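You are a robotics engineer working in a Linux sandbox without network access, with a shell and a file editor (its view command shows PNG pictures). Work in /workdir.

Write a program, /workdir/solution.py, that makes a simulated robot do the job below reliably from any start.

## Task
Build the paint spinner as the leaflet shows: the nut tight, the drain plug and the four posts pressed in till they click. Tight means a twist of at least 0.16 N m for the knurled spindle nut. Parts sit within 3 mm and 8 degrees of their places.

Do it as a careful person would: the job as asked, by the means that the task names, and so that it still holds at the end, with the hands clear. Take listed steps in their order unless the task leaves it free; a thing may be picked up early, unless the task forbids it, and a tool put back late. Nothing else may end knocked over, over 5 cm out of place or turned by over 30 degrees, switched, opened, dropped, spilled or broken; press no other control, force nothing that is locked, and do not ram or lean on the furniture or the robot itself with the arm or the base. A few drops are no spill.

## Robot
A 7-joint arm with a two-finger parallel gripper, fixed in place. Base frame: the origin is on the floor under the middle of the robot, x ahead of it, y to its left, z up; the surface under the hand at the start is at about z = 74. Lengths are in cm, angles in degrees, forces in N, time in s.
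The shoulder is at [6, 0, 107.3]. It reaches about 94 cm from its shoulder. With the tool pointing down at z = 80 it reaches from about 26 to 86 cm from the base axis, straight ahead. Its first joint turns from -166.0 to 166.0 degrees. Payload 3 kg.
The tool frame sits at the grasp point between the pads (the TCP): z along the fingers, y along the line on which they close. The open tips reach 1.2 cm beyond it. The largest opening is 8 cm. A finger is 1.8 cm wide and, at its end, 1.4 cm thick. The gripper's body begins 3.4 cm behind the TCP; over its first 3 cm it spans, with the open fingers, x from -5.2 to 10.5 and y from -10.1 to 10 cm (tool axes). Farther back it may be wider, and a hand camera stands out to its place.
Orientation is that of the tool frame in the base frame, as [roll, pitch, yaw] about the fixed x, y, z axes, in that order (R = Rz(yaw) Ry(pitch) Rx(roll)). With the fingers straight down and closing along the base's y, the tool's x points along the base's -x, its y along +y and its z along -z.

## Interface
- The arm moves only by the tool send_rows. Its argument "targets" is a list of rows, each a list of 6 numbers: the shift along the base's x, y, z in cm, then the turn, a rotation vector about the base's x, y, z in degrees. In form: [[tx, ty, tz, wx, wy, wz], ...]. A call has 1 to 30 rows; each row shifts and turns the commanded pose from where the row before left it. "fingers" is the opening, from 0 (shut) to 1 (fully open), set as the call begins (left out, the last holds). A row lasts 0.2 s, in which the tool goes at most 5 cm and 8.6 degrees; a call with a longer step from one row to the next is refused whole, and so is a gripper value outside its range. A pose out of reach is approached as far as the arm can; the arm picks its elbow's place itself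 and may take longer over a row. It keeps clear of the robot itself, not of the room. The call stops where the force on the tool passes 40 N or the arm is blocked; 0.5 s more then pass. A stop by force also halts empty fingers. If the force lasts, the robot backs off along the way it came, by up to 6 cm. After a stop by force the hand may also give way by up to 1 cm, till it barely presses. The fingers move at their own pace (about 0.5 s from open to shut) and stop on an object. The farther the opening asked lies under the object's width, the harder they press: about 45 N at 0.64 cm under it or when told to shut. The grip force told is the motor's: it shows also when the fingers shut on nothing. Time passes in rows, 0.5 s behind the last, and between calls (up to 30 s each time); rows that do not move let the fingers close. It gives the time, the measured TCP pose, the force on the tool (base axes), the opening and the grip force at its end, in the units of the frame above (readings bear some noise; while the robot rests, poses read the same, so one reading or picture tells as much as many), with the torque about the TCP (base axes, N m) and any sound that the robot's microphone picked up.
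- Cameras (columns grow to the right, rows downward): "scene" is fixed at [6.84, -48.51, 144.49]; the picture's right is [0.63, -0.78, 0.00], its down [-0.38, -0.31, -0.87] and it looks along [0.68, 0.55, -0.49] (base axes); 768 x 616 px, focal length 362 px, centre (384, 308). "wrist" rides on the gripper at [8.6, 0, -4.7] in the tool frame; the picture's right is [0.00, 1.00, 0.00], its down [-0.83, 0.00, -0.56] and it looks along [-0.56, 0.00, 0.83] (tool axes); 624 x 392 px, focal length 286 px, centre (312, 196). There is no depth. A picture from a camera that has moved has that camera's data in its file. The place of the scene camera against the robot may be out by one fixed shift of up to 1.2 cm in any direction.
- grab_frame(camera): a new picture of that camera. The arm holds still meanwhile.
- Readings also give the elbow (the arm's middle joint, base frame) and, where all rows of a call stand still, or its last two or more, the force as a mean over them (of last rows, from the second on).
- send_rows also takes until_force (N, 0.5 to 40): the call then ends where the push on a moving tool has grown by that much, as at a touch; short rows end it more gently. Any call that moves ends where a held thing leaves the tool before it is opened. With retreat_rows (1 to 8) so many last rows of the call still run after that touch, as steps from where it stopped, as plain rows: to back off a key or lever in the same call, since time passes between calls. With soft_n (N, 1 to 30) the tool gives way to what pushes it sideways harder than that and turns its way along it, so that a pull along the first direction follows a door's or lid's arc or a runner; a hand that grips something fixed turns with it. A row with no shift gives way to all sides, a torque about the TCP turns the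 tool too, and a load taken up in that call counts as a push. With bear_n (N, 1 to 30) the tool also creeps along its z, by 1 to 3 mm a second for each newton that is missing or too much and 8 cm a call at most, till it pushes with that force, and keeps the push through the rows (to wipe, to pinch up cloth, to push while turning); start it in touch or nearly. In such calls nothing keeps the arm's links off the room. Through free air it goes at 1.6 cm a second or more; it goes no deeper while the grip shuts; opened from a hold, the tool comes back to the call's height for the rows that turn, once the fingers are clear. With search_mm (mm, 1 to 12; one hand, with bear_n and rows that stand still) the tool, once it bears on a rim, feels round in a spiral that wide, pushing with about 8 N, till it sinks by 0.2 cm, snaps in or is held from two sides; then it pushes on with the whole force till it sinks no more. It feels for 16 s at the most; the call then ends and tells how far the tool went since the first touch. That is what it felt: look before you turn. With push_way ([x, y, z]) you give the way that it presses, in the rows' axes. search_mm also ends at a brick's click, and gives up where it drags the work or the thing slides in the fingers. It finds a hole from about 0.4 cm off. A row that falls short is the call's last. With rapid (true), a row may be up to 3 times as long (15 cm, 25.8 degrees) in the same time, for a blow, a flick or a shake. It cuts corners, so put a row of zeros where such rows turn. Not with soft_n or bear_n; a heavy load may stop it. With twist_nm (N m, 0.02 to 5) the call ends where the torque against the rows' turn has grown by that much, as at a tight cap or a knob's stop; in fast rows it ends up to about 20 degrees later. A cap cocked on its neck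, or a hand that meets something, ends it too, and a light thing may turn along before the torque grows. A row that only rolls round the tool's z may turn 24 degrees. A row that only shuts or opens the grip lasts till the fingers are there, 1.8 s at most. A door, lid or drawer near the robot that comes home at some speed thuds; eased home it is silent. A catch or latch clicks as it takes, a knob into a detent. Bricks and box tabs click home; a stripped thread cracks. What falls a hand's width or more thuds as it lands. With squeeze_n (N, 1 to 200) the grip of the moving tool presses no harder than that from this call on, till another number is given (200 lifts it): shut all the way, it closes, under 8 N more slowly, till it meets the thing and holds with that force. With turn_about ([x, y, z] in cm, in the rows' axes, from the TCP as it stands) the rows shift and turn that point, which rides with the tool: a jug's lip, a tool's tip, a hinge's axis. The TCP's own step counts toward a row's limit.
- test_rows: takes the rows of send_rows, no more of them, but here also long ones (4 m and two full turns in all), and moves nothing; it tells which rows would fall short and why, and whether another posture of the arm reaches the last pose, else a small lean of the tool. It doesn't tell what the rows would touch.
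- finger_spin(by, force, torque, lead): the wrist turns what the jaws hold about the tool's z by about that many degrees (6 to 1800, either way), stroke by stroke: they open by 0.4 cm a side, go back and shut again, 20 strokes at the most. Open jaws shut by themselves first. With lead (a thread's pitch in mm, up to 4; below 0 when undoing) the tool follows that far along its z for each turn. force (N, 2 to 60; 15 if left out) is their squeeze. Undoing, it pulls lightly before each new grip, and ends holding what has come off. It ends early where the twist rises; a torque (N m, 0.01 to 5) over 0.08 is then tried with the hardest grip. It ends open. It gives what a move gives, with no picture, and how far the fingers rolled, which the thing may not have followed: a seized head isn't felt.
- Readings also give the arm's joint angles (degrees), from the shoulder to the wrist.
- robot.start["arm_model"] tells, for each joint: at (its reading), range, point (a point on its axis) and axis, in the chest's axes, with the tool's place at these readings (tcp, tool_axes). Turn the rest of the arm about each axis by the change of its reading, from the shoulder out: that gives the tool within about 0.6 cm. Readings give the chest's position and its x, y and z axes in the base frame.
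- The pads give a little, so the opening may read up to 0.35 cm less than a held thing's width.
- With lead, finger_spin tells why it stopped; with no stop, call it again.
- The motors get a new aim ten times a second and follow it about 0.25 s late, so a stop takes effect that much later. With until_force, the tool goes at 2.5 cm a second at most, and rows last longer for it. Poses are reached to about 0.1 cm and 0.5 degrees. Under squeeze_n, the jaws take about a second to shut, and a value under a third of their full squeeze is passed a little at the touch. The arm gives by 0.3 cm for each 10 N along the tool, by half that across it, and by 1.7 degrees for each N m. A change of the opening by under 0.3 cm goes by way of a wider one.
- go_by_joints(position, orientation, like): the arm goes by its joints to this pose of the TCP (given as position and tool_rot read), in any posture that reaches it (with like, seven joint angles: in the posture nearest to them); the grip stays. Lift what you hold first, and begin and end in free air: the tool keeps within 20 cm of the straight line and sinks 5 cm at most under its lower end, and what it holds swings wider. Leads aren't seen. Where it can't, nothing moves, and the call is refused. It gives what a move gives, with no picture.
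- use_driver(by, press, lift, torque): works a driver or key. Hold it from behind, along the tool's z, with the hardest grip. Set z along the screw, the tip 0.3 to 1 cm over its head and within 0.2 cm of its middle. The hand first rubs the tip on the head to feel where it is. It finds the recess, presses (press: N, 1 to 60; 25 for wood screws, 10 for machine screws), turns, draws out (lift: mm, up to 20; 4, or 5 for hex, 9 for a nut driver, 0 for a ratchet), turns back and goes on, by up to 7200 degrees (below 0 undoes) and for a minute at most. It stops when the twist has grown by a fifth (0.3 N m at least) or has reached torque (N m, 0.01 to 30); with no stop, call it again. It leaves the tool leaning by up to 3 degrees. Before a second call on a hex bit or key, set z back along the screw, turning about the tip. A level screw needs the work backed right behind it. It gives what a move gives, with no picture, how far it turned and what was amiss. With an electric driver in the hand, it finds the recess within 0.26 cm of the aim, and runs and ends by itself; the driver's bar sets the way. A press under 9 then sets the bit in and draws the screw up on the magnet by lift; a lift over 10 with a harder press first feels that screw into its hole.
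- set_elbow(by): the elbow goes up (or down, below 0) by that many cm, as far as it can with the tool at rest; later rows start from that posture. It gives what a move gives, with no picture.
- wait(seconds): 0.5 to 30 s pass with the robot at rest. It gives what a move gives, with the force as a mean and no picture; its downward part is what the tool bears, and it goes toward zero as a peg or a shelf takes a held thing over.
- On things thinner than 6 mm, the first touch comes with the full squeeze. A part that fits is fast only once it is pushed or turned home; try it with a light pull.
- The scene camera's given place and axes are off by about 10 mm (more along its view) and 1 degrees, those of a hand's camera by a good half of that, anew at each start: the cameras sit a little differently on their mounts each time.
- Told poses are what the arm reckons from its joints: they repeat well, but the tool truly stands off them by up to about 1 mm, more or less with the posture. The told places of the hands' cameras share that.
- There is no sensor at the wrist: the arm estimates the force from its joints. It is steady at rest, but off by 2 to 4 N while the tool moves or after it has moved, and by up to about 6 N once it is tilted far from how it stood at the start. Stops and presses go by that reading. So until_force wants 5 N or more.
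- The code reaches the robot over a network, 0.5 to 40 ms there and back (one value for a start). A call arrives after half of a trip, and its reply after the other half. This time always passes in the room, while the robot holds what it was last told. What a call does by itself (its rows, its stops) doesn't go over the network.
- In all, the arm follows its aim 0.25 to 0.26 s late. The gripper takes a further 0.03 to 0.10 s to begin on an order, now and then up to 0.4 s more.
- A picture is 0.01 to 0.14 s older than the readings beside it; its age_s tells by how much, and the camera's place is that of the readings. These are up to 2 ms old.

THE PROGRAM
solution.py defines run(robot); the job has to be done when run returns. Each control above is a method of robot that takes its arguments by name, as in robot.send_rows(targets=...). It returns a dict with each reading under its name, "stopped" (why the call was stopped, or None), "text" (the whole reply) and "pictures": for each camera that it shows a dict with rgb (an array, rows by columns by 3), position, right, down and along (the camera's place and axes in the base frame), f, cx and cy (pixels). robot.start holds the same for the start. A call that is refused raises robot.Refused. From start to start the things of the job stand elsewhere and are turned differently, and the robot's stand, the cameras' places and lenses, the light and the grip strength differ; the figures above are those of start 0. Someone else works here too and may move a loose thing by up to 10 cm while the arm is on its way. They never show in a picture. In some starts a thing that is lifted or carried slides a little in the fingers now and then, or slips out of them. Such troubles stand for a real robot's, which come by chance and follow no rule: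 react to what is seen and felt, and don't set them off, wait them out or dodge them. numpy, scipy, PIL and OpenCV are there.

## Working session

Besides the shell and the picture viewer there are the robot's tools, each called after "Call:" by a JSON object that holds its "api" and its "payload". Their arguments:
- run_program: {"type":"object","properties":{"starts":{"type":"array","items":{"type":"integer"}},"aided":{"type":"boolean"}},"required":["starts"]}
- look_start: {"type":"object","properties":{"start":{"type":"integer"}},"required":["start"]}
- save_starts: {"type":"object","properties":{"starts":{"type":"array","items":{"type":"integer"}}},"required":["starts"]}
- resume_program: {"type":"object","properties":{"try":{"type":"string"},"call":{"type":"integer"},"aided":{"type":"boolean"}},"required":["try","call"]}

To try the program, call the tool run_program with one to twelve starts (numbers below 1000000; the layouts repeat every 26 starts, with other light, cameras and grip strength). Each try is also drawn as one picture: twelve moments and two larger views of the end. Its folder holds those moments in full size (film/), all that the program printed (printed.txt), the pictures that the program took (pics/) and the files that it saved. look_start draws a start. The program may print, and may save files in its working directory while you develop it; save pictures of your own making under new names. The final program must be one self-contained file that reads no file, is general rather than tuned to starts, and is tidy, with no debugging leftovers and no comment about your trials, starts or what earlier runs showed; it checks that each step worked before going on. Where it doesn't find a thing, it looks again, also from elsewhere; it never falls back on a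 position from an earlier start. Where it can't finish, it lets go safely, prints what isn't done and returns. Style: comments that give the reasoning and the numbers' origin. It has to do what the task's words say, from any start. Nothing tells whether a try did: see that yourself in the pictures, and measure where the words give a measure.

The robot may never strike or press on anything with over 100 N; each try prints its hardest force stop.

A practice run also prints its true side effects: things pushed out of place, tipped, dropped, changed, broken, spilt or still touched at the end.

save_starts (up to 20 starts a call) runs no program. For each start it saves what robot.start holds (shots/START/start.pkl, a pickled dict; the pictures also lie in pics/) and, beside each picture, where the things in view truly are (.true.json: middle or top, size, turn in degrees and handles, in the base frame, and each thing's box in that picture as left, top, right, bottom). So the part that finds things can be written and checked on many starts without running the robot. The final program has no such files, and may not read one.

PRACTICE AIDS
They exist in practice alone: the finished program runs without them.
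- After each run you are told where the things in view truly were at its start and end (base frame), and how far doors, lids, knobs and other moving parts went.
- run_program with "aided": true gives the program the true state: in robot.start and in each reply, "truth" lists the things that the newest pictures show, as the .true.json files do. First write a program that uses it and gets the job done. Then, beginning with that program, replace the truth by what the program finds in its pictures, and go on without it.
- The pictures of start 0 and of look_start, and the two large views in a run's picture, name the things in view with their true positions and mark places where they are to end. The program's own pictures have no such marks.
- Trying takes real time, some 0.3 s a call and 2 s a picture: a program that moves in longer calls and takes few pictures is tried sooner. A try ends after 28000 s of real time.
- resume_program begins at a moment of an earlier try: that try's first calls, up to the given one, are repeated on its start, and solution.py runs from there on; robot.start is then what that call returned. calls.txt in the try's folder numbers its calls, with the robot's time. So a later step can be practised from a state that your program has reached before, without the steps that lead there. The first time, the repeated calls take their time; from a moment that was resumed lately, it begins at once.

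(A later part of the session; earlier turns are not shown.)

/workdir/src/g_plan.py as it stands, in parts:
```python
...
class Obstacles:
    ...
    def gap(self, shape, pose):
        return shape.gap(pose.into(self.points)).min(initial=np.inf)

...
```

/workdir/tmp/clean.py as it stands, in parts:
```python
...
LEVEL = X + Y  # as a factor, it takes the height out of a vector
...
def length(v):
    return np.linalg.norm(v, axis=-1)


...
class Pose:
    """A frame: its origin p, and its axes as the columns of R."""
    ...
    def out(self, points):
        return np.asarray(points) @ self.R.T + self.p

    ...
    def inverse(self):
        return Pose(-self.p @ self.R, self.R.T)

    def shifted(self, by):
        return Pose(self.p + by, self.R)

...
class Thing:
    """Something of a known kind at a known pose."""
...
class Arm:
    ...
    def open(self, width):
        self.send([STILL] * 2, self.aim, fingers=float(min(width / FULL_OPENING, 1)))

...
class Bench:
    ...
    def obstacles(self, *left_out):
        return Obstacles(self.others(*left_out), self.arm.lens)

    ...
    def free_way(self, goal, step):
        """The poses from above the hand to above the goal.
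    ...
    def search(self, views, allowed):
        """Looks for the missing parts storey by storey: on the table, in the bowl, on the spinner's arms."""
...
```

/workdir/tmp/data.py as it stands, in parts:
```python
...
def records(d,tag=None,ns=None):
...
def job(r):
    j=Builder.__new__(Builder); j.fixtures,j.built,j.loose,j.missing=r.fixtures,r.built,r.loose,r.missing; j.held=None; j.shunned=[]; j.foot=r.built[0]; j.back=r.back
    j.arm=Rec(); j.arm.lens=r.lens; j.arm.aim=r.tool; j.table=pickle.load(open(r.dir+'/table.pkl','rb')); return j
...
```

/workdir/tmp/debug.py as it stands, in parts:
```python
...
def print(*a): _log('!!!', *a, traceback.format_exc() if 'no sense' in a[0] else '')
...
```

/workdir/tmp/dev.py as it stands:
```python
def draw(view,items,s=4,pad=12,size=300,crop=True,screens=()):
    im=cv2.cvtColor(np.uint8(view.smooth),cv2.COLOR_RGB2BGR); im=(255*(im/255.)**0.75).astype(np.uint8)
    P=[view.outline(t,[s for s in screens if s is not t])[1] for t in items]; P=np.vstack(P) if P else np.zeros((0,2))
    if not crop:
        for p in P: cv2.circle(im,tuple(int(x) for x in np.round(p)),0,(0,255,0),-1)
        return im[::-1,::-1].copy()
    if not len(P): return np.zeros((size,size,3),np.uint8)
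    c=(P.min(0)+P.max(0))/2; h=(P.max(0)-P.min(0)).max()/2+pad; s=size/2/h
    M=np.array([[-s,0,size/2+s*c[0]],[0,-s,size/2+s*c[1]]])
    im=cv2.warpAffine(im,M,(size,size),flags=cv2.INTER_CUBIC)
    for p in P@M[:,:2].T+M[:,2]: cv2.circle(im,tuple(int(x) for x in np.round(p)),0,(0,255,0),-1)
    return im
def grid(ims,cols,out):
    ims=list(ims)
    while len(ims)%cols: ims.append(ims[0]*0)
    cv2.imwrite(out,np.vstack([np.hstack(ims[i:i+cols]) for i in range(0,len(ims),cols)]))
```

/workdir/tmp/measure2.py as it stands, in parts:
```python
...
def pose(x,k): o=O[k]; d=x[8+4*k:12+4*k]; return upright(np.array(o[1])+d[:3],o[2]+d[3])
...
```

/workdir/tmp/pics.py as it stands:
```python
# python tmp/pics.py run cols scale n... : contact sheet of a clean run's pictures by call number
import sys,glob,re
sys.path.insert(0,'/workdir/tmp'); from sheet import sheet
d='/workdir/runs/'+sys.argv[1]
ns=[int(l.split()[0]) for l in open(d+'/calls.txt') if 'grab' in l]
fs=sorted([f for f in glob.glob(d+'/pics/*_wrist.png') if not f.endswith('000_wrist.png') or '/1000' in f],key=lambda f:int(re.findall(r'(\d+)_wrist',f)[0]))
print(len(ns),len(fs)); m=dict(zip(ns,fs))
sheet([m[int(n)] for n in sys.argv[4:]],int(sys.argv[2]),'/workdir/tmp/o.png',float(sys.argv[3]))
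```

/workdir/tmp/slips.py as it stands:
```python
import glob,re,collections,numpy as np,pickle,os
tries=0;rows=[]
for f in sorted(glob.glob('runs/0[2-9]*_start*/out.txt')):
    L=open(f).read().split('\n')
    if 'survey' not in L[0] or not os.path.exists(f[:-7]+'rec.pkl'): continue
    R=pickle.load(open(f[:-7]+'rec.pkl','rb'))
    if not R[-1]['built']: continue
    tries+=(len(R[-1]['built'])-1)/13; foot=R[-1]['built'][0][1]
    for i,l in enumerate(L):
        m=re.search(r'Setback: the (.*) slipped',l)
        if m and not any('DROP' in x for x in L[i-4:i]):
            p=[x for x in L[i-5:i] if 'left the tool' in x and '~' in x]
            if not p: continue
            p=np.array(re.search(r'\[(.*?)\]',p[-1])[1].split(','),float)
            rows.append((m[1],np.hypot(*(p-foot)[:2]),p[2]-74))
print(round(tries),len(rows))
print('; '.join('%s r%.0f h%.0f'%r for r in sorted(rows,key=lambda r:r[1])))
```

```bash
cd /workdir && grep -h "grip: held" runs/0[2-9]*/out.txt | python -c "
import sys,re,collections
D=collections.defaultdict(list)
for l in sys.stdin:
    m=re.search(r'held (.*) true .* err \[(.*)\] tilt (\d+)/(\d+)',l)
    if m: D[m[1]].append((abs(int(m[3])-int(m[4])),[float(x) for x in m[2].split()]))
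for k,v in D.items(): print(k,len(v),sorted([min(a,180-a) for a,_ in v])[-8:],'dz',sorted([e[2] for _,e in v])[-6:])
"; python tmp/slips.py; python tmp/pics.py 060_start170 4 0.62 365 381 386 393 399 401 410 414 420 426 429 431
```

```text
bowl 101 [1, 1, 1, 1, 1, 1, 1, 2] dz [0.38, 0.39, 0.41, 0.57, 1.06, 1.27]
plug 97 [2, 2, 2, 2, 3, 3, 3, 3] dz [0.13, 0.15, 0.17, 0.24, 0.29, 0.35]
sleeve 98 [1, 1, 1, 2, 2, 2, 2, 3] dz [0.11, 0.12, 0.13, 0.14, 0.14, 0.18]
bearing 95 [0, 0, 0, 1, 1, 1, 1, 1] dz [0.12, 0.14, 0.14, 0.16, 0.2, 0.39]
shield 95 [0, 0, 0, 1, 1, 1, 3, 9] dz [0.13, 0.13, 0.13, 0.14, 0.17, 0.67]
hub 93 [0, 0, 0, 0, 0, 0, 0, 1] dz [0.09, 0.09, 0.1, 0.11, 0.11, 0.13]
red arm 101 [1, 2, 2, 2, 2, 5, 39, 44] dz [0.18, 0.23, 0.32, 0.41, 0.43, 4.27]
yellow arm 97 [1, 1, 1, 1, 1, 2, 3, 4] dz [0.24, 0.24, 0.31, 0.34, 0.35, 0.42]
washer 89 [1, 2, 2, 2, 2, 3, 3, 9] dz [0.18, 0.18, 0.21, 0.21, 0.22, 0.25]
nut 86 [0, 0, 0, 0, 0, 1, 1, 3] dz [0.11, 0.11, 0.12, 0.14, 0.17, 0.36]
red post 170 [1, 1, 1, 1, 1, 3, 4, 19] dz [0.1, 0.1, 0.13, 0.14, 0.14, 0.17]
yellow post 163 [2, 2, 2, 2, 2, 3, 3, 4] dz [0.1, 0.1, 0.11, 0.11, 0.17, 0.2]
91 47
red arm r0 h15; washer r0 h17; red arm r1 h15; red post r6 h12; washer r9 h16; yellow arm r14 h16; yellow arm r14 h16; shield r15 h16; red post r17 h15; plug r18 h9; sleeve r18 h3; red post r19 h10; red arm r20 h11; red post r20 h10; bearing r21 h8; red arm r23 h8; red arm r23 h5; yellow post r23 h9; red arm r23 h9; red arm r23 h5; red arm r24 h4; shield r25 h20; red post r27 h15; red post r28 h14; yellow arm r29 h8; washer r29 h8; shield r29 h8; yellow post r30 h5; yellow post r30 h9; yellow arm r31 h16; yellow post r32 h10; shield r34 h8; yellow post r36 h9; red post r37 h10; washer r37 h12; bowl r38 h13; nut r38 h3; hub r38 h8; shield r40 h3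; washer r40 h8; shield r41 h8; yellow arm r41 h10; yellow arm r48 h8; plug r48 h7; shield r48 h8; red arm r48 h10; shield r51 h8
282 282
```

View /workdir/tmp/o.png

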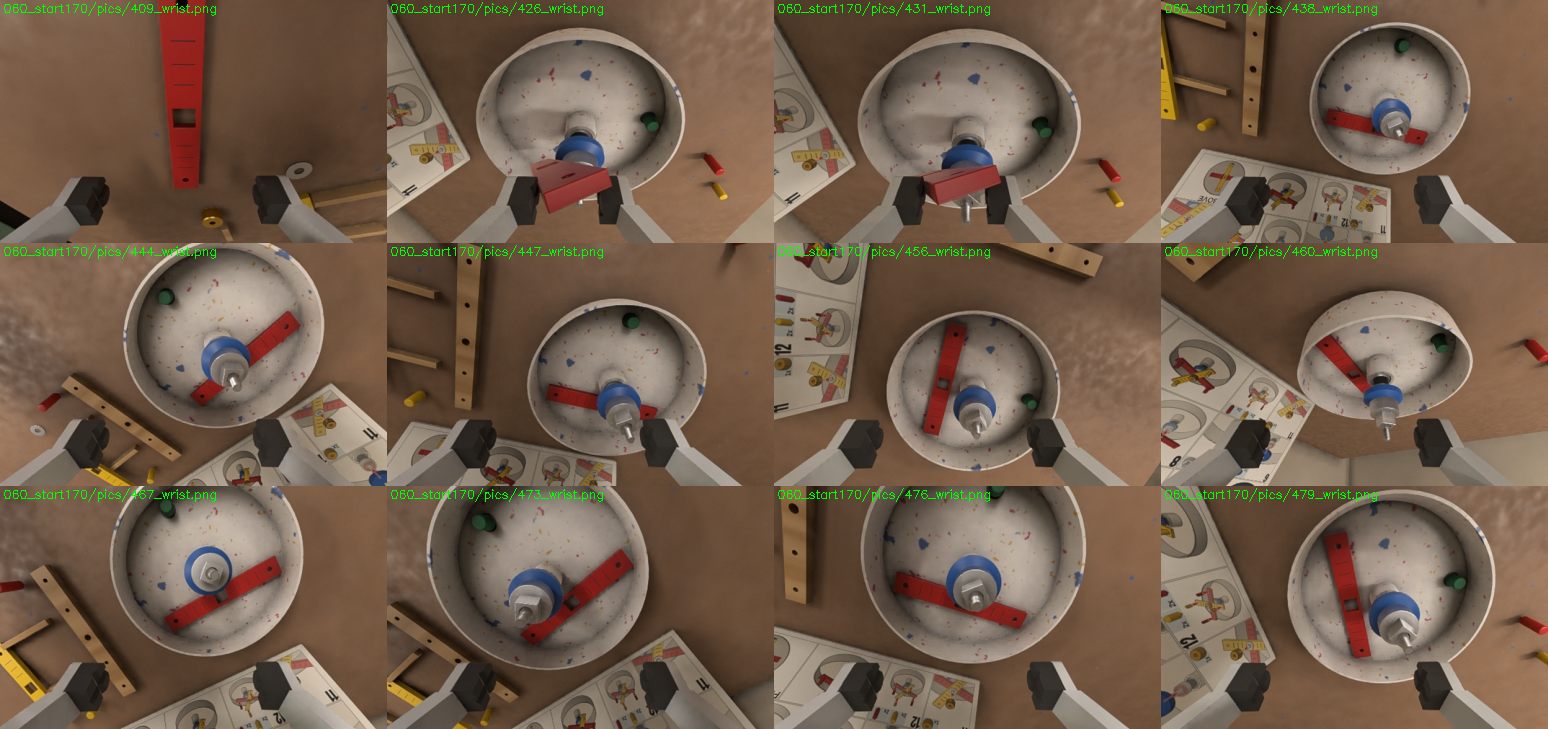

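```bash
cd /workdir && grep -E "grip: held red (arm|post).* tilt [0-9]+/(19|2[0-9]|3[0-9]|4[0-9]) " runs/0[2-9]*/out.txt | sed 's/ \+/ /g'| cut -c1-200; grep -E "grip: held red post.* tilt [0-9]+/(19|2[0-9])" runs/0[2-9]*/out.txt | sed 's/ \+/ /g'| cut -c1-200
cat > tmp/carry.py <<'EOF'
# largest force/torque/opening growth in plain carrying rows
import glob,re,numpy as np
rows=[]
for f in sorted(glob.glob('runs/0[3-9]*_start*/io.txt')):
    w0=None;F0=None
    for l in open(f):
        m=re.search(r"-> \S+ \[(.*?)\] \[(.*?)\] F \[(.*?)\] T \[(.*?)\] w (\S+) (\S+)",l)
        if not m: continue
        p,R,F,T=[np.array(m[k].split(','),float) for k in (1,2,3,4)]; w=float(m[5])
        if "'squeeze_n': 27" in l: w0=w; F0=F; T0=T; continue
        if "'fingers'" in l or 'finger' in l[:12]: w0=None
        if w0 and w>0.1 and 'until' not in l and 'bear' not in l and re.search(r"\], (\d+)\)",l) and int(re.search(r"\], (\d+)\)",l)[1])>3:
            rows.append((f[5:-7],int(l.split()[0]),np.hypot(*F[:2]),abs(T[2]),w-w0,w0))
for k,name in((2,'F'),(3,'Tz'),(4,'dw')):
    print(name,len(rows),np.percentile([r[k] for r in rows],[50,99]).round(2))
    for r in sorted(rows,key=lambda r:-r[k])[:9]: print('   %s %d F%.1f T%.2f dw%.2f w%.2f'%r)
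EOF
python tmp/carry.py
```

```text
runs/039_start53/out.txt: 534 grip: held red arm true [45.2, 64.8, 89.7] err [-0.1 0.17 0.13] tilt 1/40 yaw -9
runs/060_start170/out.txt: 386 grip: held red arm true [71.6, 22.8, 85.7] err [-2.51 -4.8 4.27] tilt 2/46 yaw 24
runs/023_start42/out.txt: 504 grip: held red post true [56.2, -41.9, 89.0] err [-0.18 0.18 -0.02] tilt 0/19
F 4329 [1.3  3.86]
   060_start170 374 F10.6 T0.95 dw0.28 w2.76
   060_start170 376 F7.6 T0.78 dw1.18 w2.76
   039_start53 526 F6.4 T0.34 dw0.04 w2.75
   060_start176 477 F5.6 T0.10 dw0.00 w1.40
   044_start112 352 F5.5 T0.16 dw0.00 w2.70
   044_start112 327 F5.4 T0.12 dw0.00 w3.72
   044_start112 80 F5.3 T0.02 dw0.00 w1.41
   044_start112 266 F5.2 T0.02 dw0.00 w2.89
   044_start112 405 F4.9 T0.18 dw0.00 w2.62
Tz 4329 [0.08 0.35]
   060_start170 374 F10.6 T0.95 dw0.28 w2.76
   060_start170 376 F7.6 T0.78 dw1.18 w2.76
   048_start142 153 F1.8 T0.48 dw0.00 w2.10
   060_start177 334 F1.0 T0.48 dw0.00 w2.72
   060_start177 212 F0.1 T0.47 dw0.00 w2.84
   043_start98 24 F3.3 T0.45 dw0.00 w2.77
   042_start98 674 F2.8 T0.44 dw0.00 w2.74
   042_start98 960 F2.2 T0.44 dw0.00 w2.70
   048_start151 499 F3.0 T0.44 dw0.00 w1.42
dw 4329 [0. 0.]
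   060_start170 376 F7.6 T0.78 dw1.18 w2.76
   060_start170 377 F3.4 T0.28 dw0.44 w2.76
   060_start170 374 F10.6 T0.95 dw0.28 w2.76
   040_start104 271 F2.6 T0.21 dw0.06 w0.51
   040_start104 272 F0.8 T0.01 dw0.06 w0.51
   040_start104 273 F2.4 T0.09 dw0.06 w0.51
   039_start53 526 F6.4 T0.34 dw0.04 w2.75
   040_start98 155 F2.5 T0.24 dw0.04 w1.48
   040_start98 156 F1.5 T0.21 dw0.04 w1.48
```

```bash
cd /workdir && awk '$1>=495 && $1<=560' runs/039_start53/out.txt | sed 's/ \+/ /g' | cut -c1-150;  awk '$1>=520 && $1<=536' runs/039_start53/io.txt | sed "s/'targets': //; s/ j \[.*\]//" | cut -c1-190; cat > tmp/t.py <<'EOF'
exec(open('/workdir/tmp/data.py').read())
r=next(records('060_start170',ns=[365])); j=job(r); part=[p for p in j.loose if p.kind=='red arm'][0]
tool=Pose([47.39,-23.27,75.36],r.tool.R); j.held=part; j.grip=part.pose.inverse()@tool; j.arm.aim=tool.shifted(Z*2)
r2=next(records('060_start170',ns=[381]))
ob=j.obstacles()
print([ (t.kind,t.pose.p) for t in j.built])
for p in j.free_way(r2.tool,1.8):
    load=Thing(part.kind,p@j.grip.inverse()); ends=load.pose.out(np.array([X*9.5,-X*9.5]))
    print(p.p,'ends r',length((ends-j.foot.pose.p)*LEVEL),'low %.1f gap %.1f'%(load.lowest,ob.gap(load.shape,load.pose)))
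EOF
OMP_NUM_THREADS=1 python tmp/t.py | sed -n '1p;12,34p'
```

```text
 497 LOSE nudge red arm true [51.2, 52.5, 74.4] err [ 0.03 0.01 -0.01] tilt 0/0 yaw -0
 497 seek red arm
 513 inspected red arm true [41.2, 44.2, 74.4] err [-0. 0. -0.] tilt 0/0 yaw -0
 513 pick red arm cost 0.5 lean 0/0 play 1.8 at [41.2 44.2 75.37]
 516 confirm support 0.87 red arm true [41.2, 44.2, 74.4] err [-0.01 0.02 -0. ] tilt 0/0 yaw -0
 534 grip: held red arm true [45.2, 64.8, 89.7] err [-0.1 0.17 0.13] tilt 1/40 yaw -9
 535 ~ send_rows [45.36, 65.15, 89.07] F [0.8, 1.0, 2.0] w 0.23 stopped in row 11: the held thing left the tool; the commanded pose is now the measure
 535 LOSE check_hold red arm true [45.2, 64.8, 89.7] err [ 0.16 0.35 -1.6 ] tilt 0/40 yaw -10
 535 !!! Setback: the red arm slipped out of the fingers.
 543 mount red arm 2
 549 sits support 0.06 red arm true [45.3, 64.2, 79.7] err [-0.19 0.94 8.62] tilt 0/162 yaw -9
 549 !!! SITS NOT red arm true [45.3, 64.2, 79.7] err [-0.19 0.94 8.62] tilt 0/162 yaw -9 | foot [45.2 65.16]
 549 seek red arm
520 send_r {([-0.05, -0.03, 0.01, 0.0, 0.0, 0.0], 1)} -> 788.1 [41.14, 44.2, 75.37] [179.7, -0.1, -131.4] F [0.2, 1.2, 2.4] T [-0.05, -0.12, 0.17] w 4.6 0.0  
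521 send_r {([0.0, 0.0, 0.0, 0.0, 0.0, 0.0], 6), 'fingers': 0.0, 'squeeze_n': 6} -> 791.2 [41.15, 44.2, 75.37] [179.7, -0.1, -131.4] F [1.3, 1.3, 3.4] T [0.11, 0.03, 0.14] w 2.79 7.1  
522 send_r {([0.0, 0.0, 0.0, 0.0, 0.0, 0.0], 6), 'fingers': 0.0, 'squeeze_n': 27} -> 793.0 [41.15, 44.2, 75.37] [179.7, -0.1, -131.4] F [0.6, 1.2, 1.7] T [-0.02, -0.04, 0.08] w 2.75 21.4  
523 send_r {([0.0, 0.0, 2.0, 0.0, 0.0, 0.0], 7), 'until_force': 15} -> 794.9 [41.16, 44.17, 77.34] [179.7, -0.3, -131.4] F [0.7, 1.4, -0.4] T [-0.03, -0.03, -0.16] w 2.75 20.6  
524 send_r {([0.0, 0.0, 7.13, 0.0, 0.0, 0.0], 6)} -> 796.7 [41.17, 44.18, 84.53] [179.7, -0.1, -131.3] F [-0.3, 1.3, 0.7] T [-0.12, 0.05, -0.03] w 2.75 21.1  
525 send_r {([3.16, 13.64, 8.0, -0.03, -0.31, 57.55], 13)} -> 799.9 [44.29, 57.86, 92.52] [179.9, 0.1, -73.8] F [-1.2, 0.0, 0.3] T [0.08, -0.2, 0.09] w 2.75 21.4  
526 send_r {([0.78, 7.14, 0.0, -0.07, -0.1, 28.77], 5)} -> 801.4 [45.01, 64.83, 92.59] [179.0, -0.2, -44.4] F [-2.6, -5.8, 3.3] T [-0.15, 0.25, 0.34] w 2.79 22.9  
527 go_by_ {} -> 802.5 [45.02, 64.86, 92.5] [179.2, -0.1, -44.3] F [-2.0, -4.8, 3.1] T [-0.19, 0.22, 0.42] w 2.79 22.7  
528 send_r {([0.0, 0.0, -0.23, 0.0, -0.0, 0.0], 1)} -> 803.2 [45.04, 64.88, 92.47] [179.3, 0.0, -44.2] F [-2.1, -4.6, 6.3] T [-0.25, 0.3, 0.35] w 2.81 23.1  
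529 send_r {([0.06, 0.06, -0.12, 0.0, 0.0, 0.0], 1)} -> 803.9 [45.11, 64.86, 92.4] [179.3, 0.0, -44.3] F [-1.6, -6.2, 7.5] T [-0.23, 0.34, 0.38] w 2.81 23.5  
530 send_r {([0.0, 0.0, -1.4, 0.0, 0.0, 0.0], 5), 'until_force': 6} -> 806.0 [45.04, 64.92, 90.84] [179.2, -0.1, -44.2] F [-3.0, -6.3, 5.3] T [-0.06, 0.34, 0.52] w 2.88 22.7  
531 send_r {([0.06, 0.04, 0.02, 0.0, 0.0, 0.0], 1)} -> 806.7 [45.05, 64.95, 90.82] [179.2, -0.1, -44.1] F [-4.2, -6.9, 3.6] T [-0.01, 0.33, 0.53] w 2.88 23.1  
532 send_r {([0.05, 0.02, 0.03, 0.0, 0.0, 0.0], 1)} -> 807.4 [45.05, 64.95, 90.82] [179.2, -0.1, -44.1] F [-4.2, -6.4, 3.4] T [-0.1, 0.31, 0.51] w 2.88 22.7  
533 send_r {([0.05, 0.02, 0.03, 0.0, 0.0, 0.0], 1)} -> 808.1 [45.11, 64.98, 90.8] [179.1, 0.0, -44.0] F [-4.6, -6.4, 4.1] T [-0.18, 0.36, 0.55] w 2.9 23.5  
535 send_r {([0.0, 0.0, -3.8, 0.0, 0.0, 0.0], 20), 'until_force': 6} -> 810.8 [45.36, 65.15, 89.07] [-179.9, 0.0, -45.0] F [0.8, 1.0, 2.0] T [-0.08, 0.04, 0.13] w 0.23 0.1 stopped in row 11:
536 send_r {([0.0, 0.0, 3.0, 0.0, 0.0, 0.0], 2)} -> 811.8 [45.39, 65.13, 92.05] [-179.9, 0.0, -45.0] F [0.0, 0.2, 2.4] T [-0.01, 0.1, -0.13] w 0.0 28.8  
[('foot', array([69.04, 18.01, 74.  ])), ('bowl', array([69.12, 18.05, 76.04])), ('plug', array([59.66, 17.94, 75.95])), ('sleeve', array([69.04, 18.01, 80.2 ])), ('bearing', array([69.04, 18.01, 81.7 ])), ('shield', array([69.04, 18.01, 82.7 ])), ('hub', array([69.04, 18.01, 84.  ]))]
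[53.04 -6.46 81.5 ] ends r [35.5  25.07] low 80.1 gap 2.0
[53.25 -4.68 81.5 ] ends r [34.37 22.97] low 80.1 gap 2.0
[53.39 -2.91 81.5 ] ends r [33.29 20.89] low 80.1 gap 2.0
[53.47 -1.12 81.5 ] ends r [32.28 18.85] low 80.1 gap 2.0
[53.48  0.66 81.5 ] ends r [31.34 16.86] low 80.1 gap 2.2
[53.42  2.44 84.5 ] ends r [30.48 14.95] low 83.1 gap 2.1
[53.29  4.22 84.5 ] ends r [29.71 13.16] low 83.1 gap 2.1
[53.1  6.  84.5] ends r [29.05 11.54] low 83.1 gap 2.0
[52.84  7.76 84.5 ] ends r [28.48 10.17] low 83.1 gap 2.0
[52.52  9.52 84.5 ] ends r [28.03  9.19] low 83.1 gap 2.0
[52.13 11.26 84.5 ] ends r [27.7   8.71] low 83.1 gap 2.0
[51.67 12.98 84.5 ] ends r [27.5   8.82] low 83.1 gap 2.0
[52.92 13.34 84.5 ] ends r [26.11  7.87] low 83.1 gap 2.1
[54.17 13.69 84.5 ] ends r [24.68  7.09] low 83.1 gap 2.1
[55.42 14.05 84.5 ] ends r [23.24  6.53] low 83.1 gap 2.0
[56.67 14.4  84.5 ] ends r [21.77  6.19] low 83.1 gap 1.8
[57.92 14.76 84.5 ] ends r [20.29  6.08] low 83.1 gap 2.0
[59.16 15.11 84.5 ] ends r [18.81  6.18] low 83.1 gap 2.0
[60.41 15.47 86.5 ] ends r [17.33  6.43] low 85.1 gap 1.7
[61.66 15.82 86.5 ] ends r [15.89  6.79] low 85.1 gap 1.7
[62.91 16.18 89.5 ] ends r [14.48  7.22] low 88.0 gap 2.3
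[64.16 16.53 92.5 ] ends r [13.16  7.69] low 91.0 gap 2.3
[65.41 16.89 92.5 ] ends r [11.94  8.16] low 91.0 gap 2.3
```

```bash
cd /workdir && ls src tmp | head -80 && wc -l src/*.py && cat src/h_bench.py
```

```text
src:
a_head.py
b_shape.py
c_parts.py
d_fit.py
e_find.py
f_motion.py
g_plan.py
h_bench.py
i_job.py

tmp:
a.png
an.py
an2.py
b.png
c.png
c1.txt
c2.txt
cal0.pkl
cal0.py
cams.py
carry.py
chain.py
clean.py
col.pkl
col.py
collect_main.py
data.py
debug.py
det.py
det.sh
det_0.pkl
det_1.pkl
det_10.pkl
det_11.pkl
det_13.pkl
det_16.pkl
det_18.pkl
det_2.pkl
det_3.pkl
det_4.pkl
det_5.pkl
det_7.pkl
dev.py
dims.py
drops.py
e1.py
e2.py
e3.py
e4.py
e5.py
e6.py
e7.py
e8.py
e9.py
ed.py
geo.py
ih1.pkl
ih2.pkl
inhand.py
last.sh
lens2.pkl
lens2b.pkl
lg.sh
lib0.py
lib1.py
maps.py
mask_0.png
mask_1.png
mask_10.png
mask_11.png
mask_13.png
mask_16.png
mask_18.png
mask_2.png
mask_3.png
mask_4.png
mask_5.png
mask_7.png
   131 src/a_head.py
   170 src/b_shape.py
    97 src/c_parts.py
   269 src/d_fit.py
   164 src/e_find.py
   198 src/f_motion.py
   223 src/g_plan.py
   293 src/h_bench.py
   683 src/i_job.py
  2228 total
# ---------------------------------------------------------------- the table and what is on it

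# Large and bright things are looked for first, since each one found explains pixels away.
PARTS = ("bowl", "red arm", "yellow arm", "shield", "hub", "plug", "sleeve", "nut",
         "red post", "red post", "yellow post", "yellow post", "bearing", "washer")
AREA = lattice(np.arange(-15, 115, 0.4), np.arange(-105, 105, 0.4), [TABLE])[:, :, 0]
# The sides from which a thing is looked at, as (yaw from its bearing, lean).
TWO_SIDES = ((-45, -10), (45, -10))
THREE_SIDES = ((-60, -10), (0, -10), (60, -10))
ALL_SIDES = ((-90, 10), (-45, -20), (0, 0), (45, 15), (90, -20), (140, -20))
LENS_SPREAD = 0.8  # about how far the camera may be off on its mount, in cm and in degrees
# The heights of the faces that a fallen part may come to lie on.
LEDGES = {"foot": 1.88, "bowl": BOWL_FLOOR, **{kind: SHAPES[kind].height for kind in ("rack", "red arm", "yellow arm")}}
HEADROOM = 5.5  # over the table, on every way: no loose part is as tall, wherever it has been put


class Bench:
    """What is known to be on the table, and the hand's ways above it."""

    def __init__(self, robot):
        self.arm = Arm(robot)
        self.fixtures, self.built, self.loose = [], [], []
        self.shunned = []  # spots that look free, but have proved awkward
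        self.missing, self.vain_searches, self.doubted = [Thing(kind) for kind in PARTS], 0, np.zeros(3)
        self.foot = self.table = self.back = self.held = self.grip = self.held_width = None

    def others(self, *things):
        return without(self.fixtures + self.built + self.loose, self.held, *things)

    def fitted(self, kind):
        return [thing for thing in self.built if thing.kind == kind]

    def obstacles(self, *left_out):
        return Obstacles(self.others(*left_out), self.arm.lens)

    def lose(self, part):
        """Counts the part as missing. It keeps its pose, where the search for it will begin."""
        if part in self.loose:
            self.loose.remove(part)
            self.missing.append(part)

    def ground(self, points):
        """The points, each set down on the first ledge below it, or else on the table."""
        lowered = np.where(Z > 0, TABLE, points)
        for thing in self.others():
            if thing.kind in LEDGES and thing.pose.tilt < 3:
                level = np.where(Z > 0, thing.pose.p[2] + LEDGES[thing.kind], points)
                over = (thing.shape.gap(thing.pose.into(level - Z * 0.1)) < 0) & (level[..., 2] < points[..., 2])
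                lowered = np.where(over[..., None], np.maximum(level, lowered), lowered)
        return lowered

    def place(self, part, pose):
        part.pose = pose
        if part in self.missing:
            self.missing.remove(part)
            self.loose.append(part)

    # ------------------------------------------------------------ moving

    def check_hold(self):
        """Keeps track of the held part, and notices if it has slipped out or swung round."""
        arm, part = self.arm, self.held
        if not part:
            return
        part.pose, empty = arm.pose @ self.grip.inverse(), min(self.held_width, part.shape.height) / 4
        if arm.opening > max(empty, self.held_width - 0.6):
            return
        arm.send([STILL] * 4, arm.aim)  # the fingers may still be closing
        if arm.opening < empty:
            self.held = None
            self.lose(part)
            raise Setback(f"the {part.kind} slipped out of the fingers")
        self.hold_by_faces(part)
        raise Setback(f"the {part.kind} has swung round in the fingers")

    def hold_by_faces(self, part):
        """Notes that a part has reared up between the pads, which were to hold it by its sides."""
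        tool, axis = self.arm.pose, part.pose.axis
        across = tool.R[:, 1] * np.copysign(1, tool.R[:, 1] @ axis)
        part.put(part.centre + across * (across @ (tool.p - part.centre)), swing(axis, across) @ part.pose.R)
        self.held, self.grip, self.held_width = part, part.pose.inverse() @ tool, self.arm.opening

    def check_move(self, arrived):
        """A move has worked if the hand has arrived and still has its load."""
        self.check_hold()
        if not arrived:
            raise Setback(f"the hand did not get through ({self.arm.stopped or 'it fell short'})")

    def is_free(self, tool, obstacles):
        if self.held:
            load = Thing(self.held.kind, tool @ self.grip.inverse())
            if load.lowest < TABLE + HEADROOM or obstacles.gap(load.shape, load.pose) < 1.4:
                return False
        return tool.p[2] - TIP > TABLE + HEADROOM and obstacles.room(tool, FULL_OPENING, 0) > 1

    def raised(self, way):
        """The poses of a way, each raised till it is free; none if it is barred. A load stays low."""
        obstacles, heights = self.obstacles(), []
        for pose in way:
            levels = np.arange(max(TABLE + HEADROOM, 0 if self.held else pose.p[2]), TABLE + 60)
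            heights.append(next((z for z in levels if self.is_free(pose.at_height(z), obstacles)), None))
            if not heights[-1]:
                return []
        return [pose.at_height(z) for pose, z in zip(way, ndimage.maximum_filter1d(heights, 3))]

    def free_way(self, goal, step):
        """The poses from above the hand to above the goal.

        A load goes round by a corner rather than over something tall, so that it wouldn't fall far.
        """
        start = self.arm.aim
        ways = [sweep(start, goal, step)]
        for a, b in ((start, goal), (goal, start)) if self.held else ():
            corner = from_polar(np.r_[to_polar(a)[0], to_polar(b)[1:]])
            ways.append(sweep(start, corner, step) + sweep(corner, goal, step))
        ways = list(filter(None, (self.raised([start, *way]) for way in ways)))
        if not ways:
            raise Setback("there is no free way for the hand")
        return min(ways, key=lambda way: sum((pose.p[2] - TABLE) ** 2 for pose in way))

    def travel(self, goal):
        """Goes to a pose in free air. Empty fingers open on the way, out of the camera's sight."""
        arm, step = self.arm, 1.8 if self.held else 3.5
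        start, *way = self.free_way(goal, step)
        if start.p[2] > arm.aim.p[2]:
            self.check_move(arm.follow([start], step / 1.5))
        for k in range(0, len(way), 10):
            self.check_move(arm.follow(way[k:k + 10], 1.3 * step, **({} if self.held else {"fingers": 1.0})))
            arm.square_up(12)
        if length(goal.p - arm.aim.p) > 0.01:
            self.check_move(arm.follow([goal], step / 1.5))
        arm.settle(goal, 0.17)

    # ------------------------------------------------------------ looking

    def look(self):
        """Takes a picture, and notices any loose part that ought to show in it but doesn't."""
        view = self.arm.look()
        for part in without(self.loose, self.held):
            share, visible = colour_support(part, [view], self.fixtures + self.built + self.loose)
            if visible > 0.7 and share < 0.2 and length(part.centre - view.camera.p) < 40:
                self.lose(part)
        return view

    def views_of(self, point, distance, sides):
        """Pictures of the point from the given sides, or from as near to each as the hand can go."""
        obstacles, views = self.obstacles(), []
        for yaw, lean in sides if to_polar(self.arm.aim)[5] < 0 else sides[::-1]:
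            options = (viewpoint(point, bearing_of(point) + yaw * share, lean + extra, distance + farther)
                       for share in (1, 0.6, 0.3) for farther in (0, 4, 8) for extra in (0, 10, -10, 20, 30))
            pose = next((pose for pose in options if strain(pose) < 1.5 and self.is_free(pose, obstacles)), None)
            if pose:
                self.travel(pose)
                views.append(self.look())
        if not views:
            raise Setback("the camera can't be brought to the place")
        return views

    def views_along(self, bearings, distance, height, lean):
        """Pictures with the camera on an arc round the robot, taken from the nearer end on."""
        views = []
        for bearing in sorted(bearings, reverse=bool(bearing_of(self.arm.aim.p) > np.mean(bearings))):
            R = hand_turn(bearing, lean)
            self.travel(Pose(around(bearing, distance, TABLE + height) - R @ MOUNT.p, R))
            views.append(self.look())
        return views

    def views_of_table(self, again):
        """Two arcs of overlapping pictures over the table; a little elsewhere each time again."""
        bearings = heading((AREA[self.table & (abs(range_of(AREA) - 75) < 1)] - SHOULDER).T)
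        low, high = np.percentile(bearings, (5, 95))
        stops = np.linspace(low, high, int((high - low) / 20) + 2 + again)
        return (self.views_along(stops, 64 - 3 * again, 26, -12)
                + self.views_along((stops[1:] + stops[:-1]) / 2, 45 - 3 * again, 26, -12))

    def measure_foot(self, foot, lens_spread=0):
        """Looks at the foot from all sides, and fits it first by its colour, then by its edges."""
        views, level = self.views_of(foot.pose.p + Z * 9, 22, ALL_SIDES), (3, 3, 0, 0, 0, 0)
        fit([foot], views, level, (100, 30, 10), lens_spread=lens_spread, pair=View.match_patch)
        fit([foot], views, level, (6, 4, 2, 2), self.others(), lens_spread)
        return views

    def find_foot(self, again):
        """Finds the foot from afar. Measuring it tells how the camera sits on its mount, too."""
        lens = self.arm.lens
        lens.set(np.zeros(6))
        wide = self.views_along(np.linspace(-60, 90, 6 + again), 27 + 3 * again, 33, 0)
        lens.balance(wide)
        coarse = AREA[::3, ::3]
        for spot in Scan(wide, []).spots("foot", coarse, range_of(coarse) < 95)[:1 + again]:
            foot = Thing("foot", Pose(spot))
            close = self.measure_foot(foot, LENS_SPREAD)
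            for view in wide + close:
                view.mask_fingers()
            if support(foot, close, []) > FOUND:
                return foot, wide + close
            lens.set(np.zeros(6))
        raise Setback("the foot is not to be seen")

    def survey(self, again):
        """Maps the table: the foot, the leaflet, the wooden stand and the parts."""
        self.built = []
        self.foot, views = self.find_foot(again)
        self.built, self.table = [self.foot], Scan(views, []).table(AREA)
        views += self.views_of_table(again)
        fit([self.foot], views, STANDING, (5, 3, 2), lens_spread=LENS_SPREAD)
        scan = Scan(views, [self.foot])
        self.table = scan.table(AREA)
        leaflet = scan.leaflet(AREA, self.table)
        _, along, before = np.moveaxis(leaflet.pose.into(AREA), -1, 0)
        self.table &= ((before > 0.5) | (abs(along) > 22)) & (range_of(AREA) < 105)
        rack = Scan(views, [self.foot, leaflet]).find("rack", AREA, self.table)[1]
        if not rack:
            raise Setback("the wooden stand is not to be seen")
        self.back = leaflet.pose.yaw + wrap(rack.pose.yaw - leaflet.pose.yaw, 180)
        self.fixtures = [leaflet, rack] + [Thing(kind, upright(rack.pose.p, self.back) @ at) for kind, at in STAND]
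        self.search(views, self.table)
        # Many things at many depths tell the lens's place better than the foot alone.
        standing = [self.foot, rack] + [part for part in self.loose if part.pose.tilt < 0.01]
        fit(standing, views, STANDING, (3, 2), self.others(), lens_spread=LENS_SPREAD)
        for part in without(self.loose, *standing):
            fit([part], views, ANYHOW, (3, 2), self.others())

    def search(self, views, allowed):
        """Looks for the missing parts storey by storey: on the table, in the bowl, on the spinner's arms."""
        storeys = [self.ground(AREA + Z * ceiling) for ceiling in (2, 6, 20)]
        fresh = np.diff([storey[..., 2] for storey in storeys], axis=0, prepend=0) > 0
        for part in list(self.missing):
            scan = Scan(views, self.others())
            finds = [scan.find(part.kind, storey, new) for storey, new in zip(storeys, fresh & allowed) if new.any()]
            if part.shape.colour == GREY and self.fitted("bowl"):
                finds += [scan.trace(part.kind, storeys[k][fresh[k]]) for k in (1, 2) if fresh[k].any()]
            if part.pose.p.any():  # it may only have turned where it was
                finds.append(scan.identify(part.kind, np.r_[part.centre[:2], part.lowest]))
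            found = max([(FOUND, None), *finds], key=first)[1]
            if found:
                self.place(part, found.pose)

    def searches(self, part):
        """Yields views and the area to search in them: round the part's last place, then the whole table."""
        if part.pose.p.any():
            last = np.r_[part.centre[:2], TABLE]
            yield self.views_of(last, 30, THREE_SIDES), self.table & (length(AREA - last) < 22)
        for bowl in self.fitted("bowl"):  # which hides much, both inside and underneath
            yield self.views_of(bowl.centre, 26, ALL_SIDES), length(AREA - bowl.centre) < 22
        for again in (1, 2):
            yield self.views_of_table(again), self.table

    def seek(self, part):
        """Looks for a missing part till a close look bears a find out."""
        for views, allowed in self.searches(part):
            self.search(views, allowed)
            if part in self.loose and self.is_there(part):
                self.vain_searches = 0
                return
        self.vain_searches += 1
        raise Setback(f"the {part.kind} is not to be seen")

    def is_there(self, part):
        """Measures a loose part from close by. Tells whether it is still about where it was."""
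        views = self.views_of(part.centre, 16 + part.shape.ball, THREE_SIDES)
        scan = Scan(views, self.others(part))
        self.lose(part)
        score, seen = max(scan.judge(copy.copy(part), part.pose.tilt > 0.01),
                          scan.identify(part.kind, self.ground(part.centre + Z * 0.3)), key=first)
        if score > FOUND:
            self.place(part, seen.pose)
        return score > FOUND

    def inspect(self, part):
        if part in self.missing or not self.is_there(part):
            self.seek(part)

    def find_again(self, part):
        self.lose(part)
        self.seek(part)

    def clearance(self, part, points):
        """How far the points are from all else but the part, seen from above."""
        taken = np.vstack([self.obstacles(part).points, *self.shunned])
        return cKDTree(taken[:, :2]).query(points[..., :2])[0]

    def free_spot(self, part):
        """A place on the table, in easy reach and near the part, with room for it and the fingers."""
        inland = ndimage.distance_transform_edt(self.table)[::3, ::3] * length(AREA[1, 0] - AREA[0, 0])
        spots, inland = AREA[::3, ::3][inland > 0], inland[inland > 0]
        # It keeps 5 cm from the table's edge, and 6 from the rim of the bowl on the foot.
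        room = np.min([self.clearance(part, spots), inland - 5, length(spots - self.foot.pose.p) - 18], 0)
        remote = np.maximum(abs(range_of(spots) - 60) - 8, 0)
        merit = np.minimum(room - part.shape.ball, 6) - 0.2 * remote - 0.02 * length(spots - part.centre)
        return spots[merit.argmax()]
```

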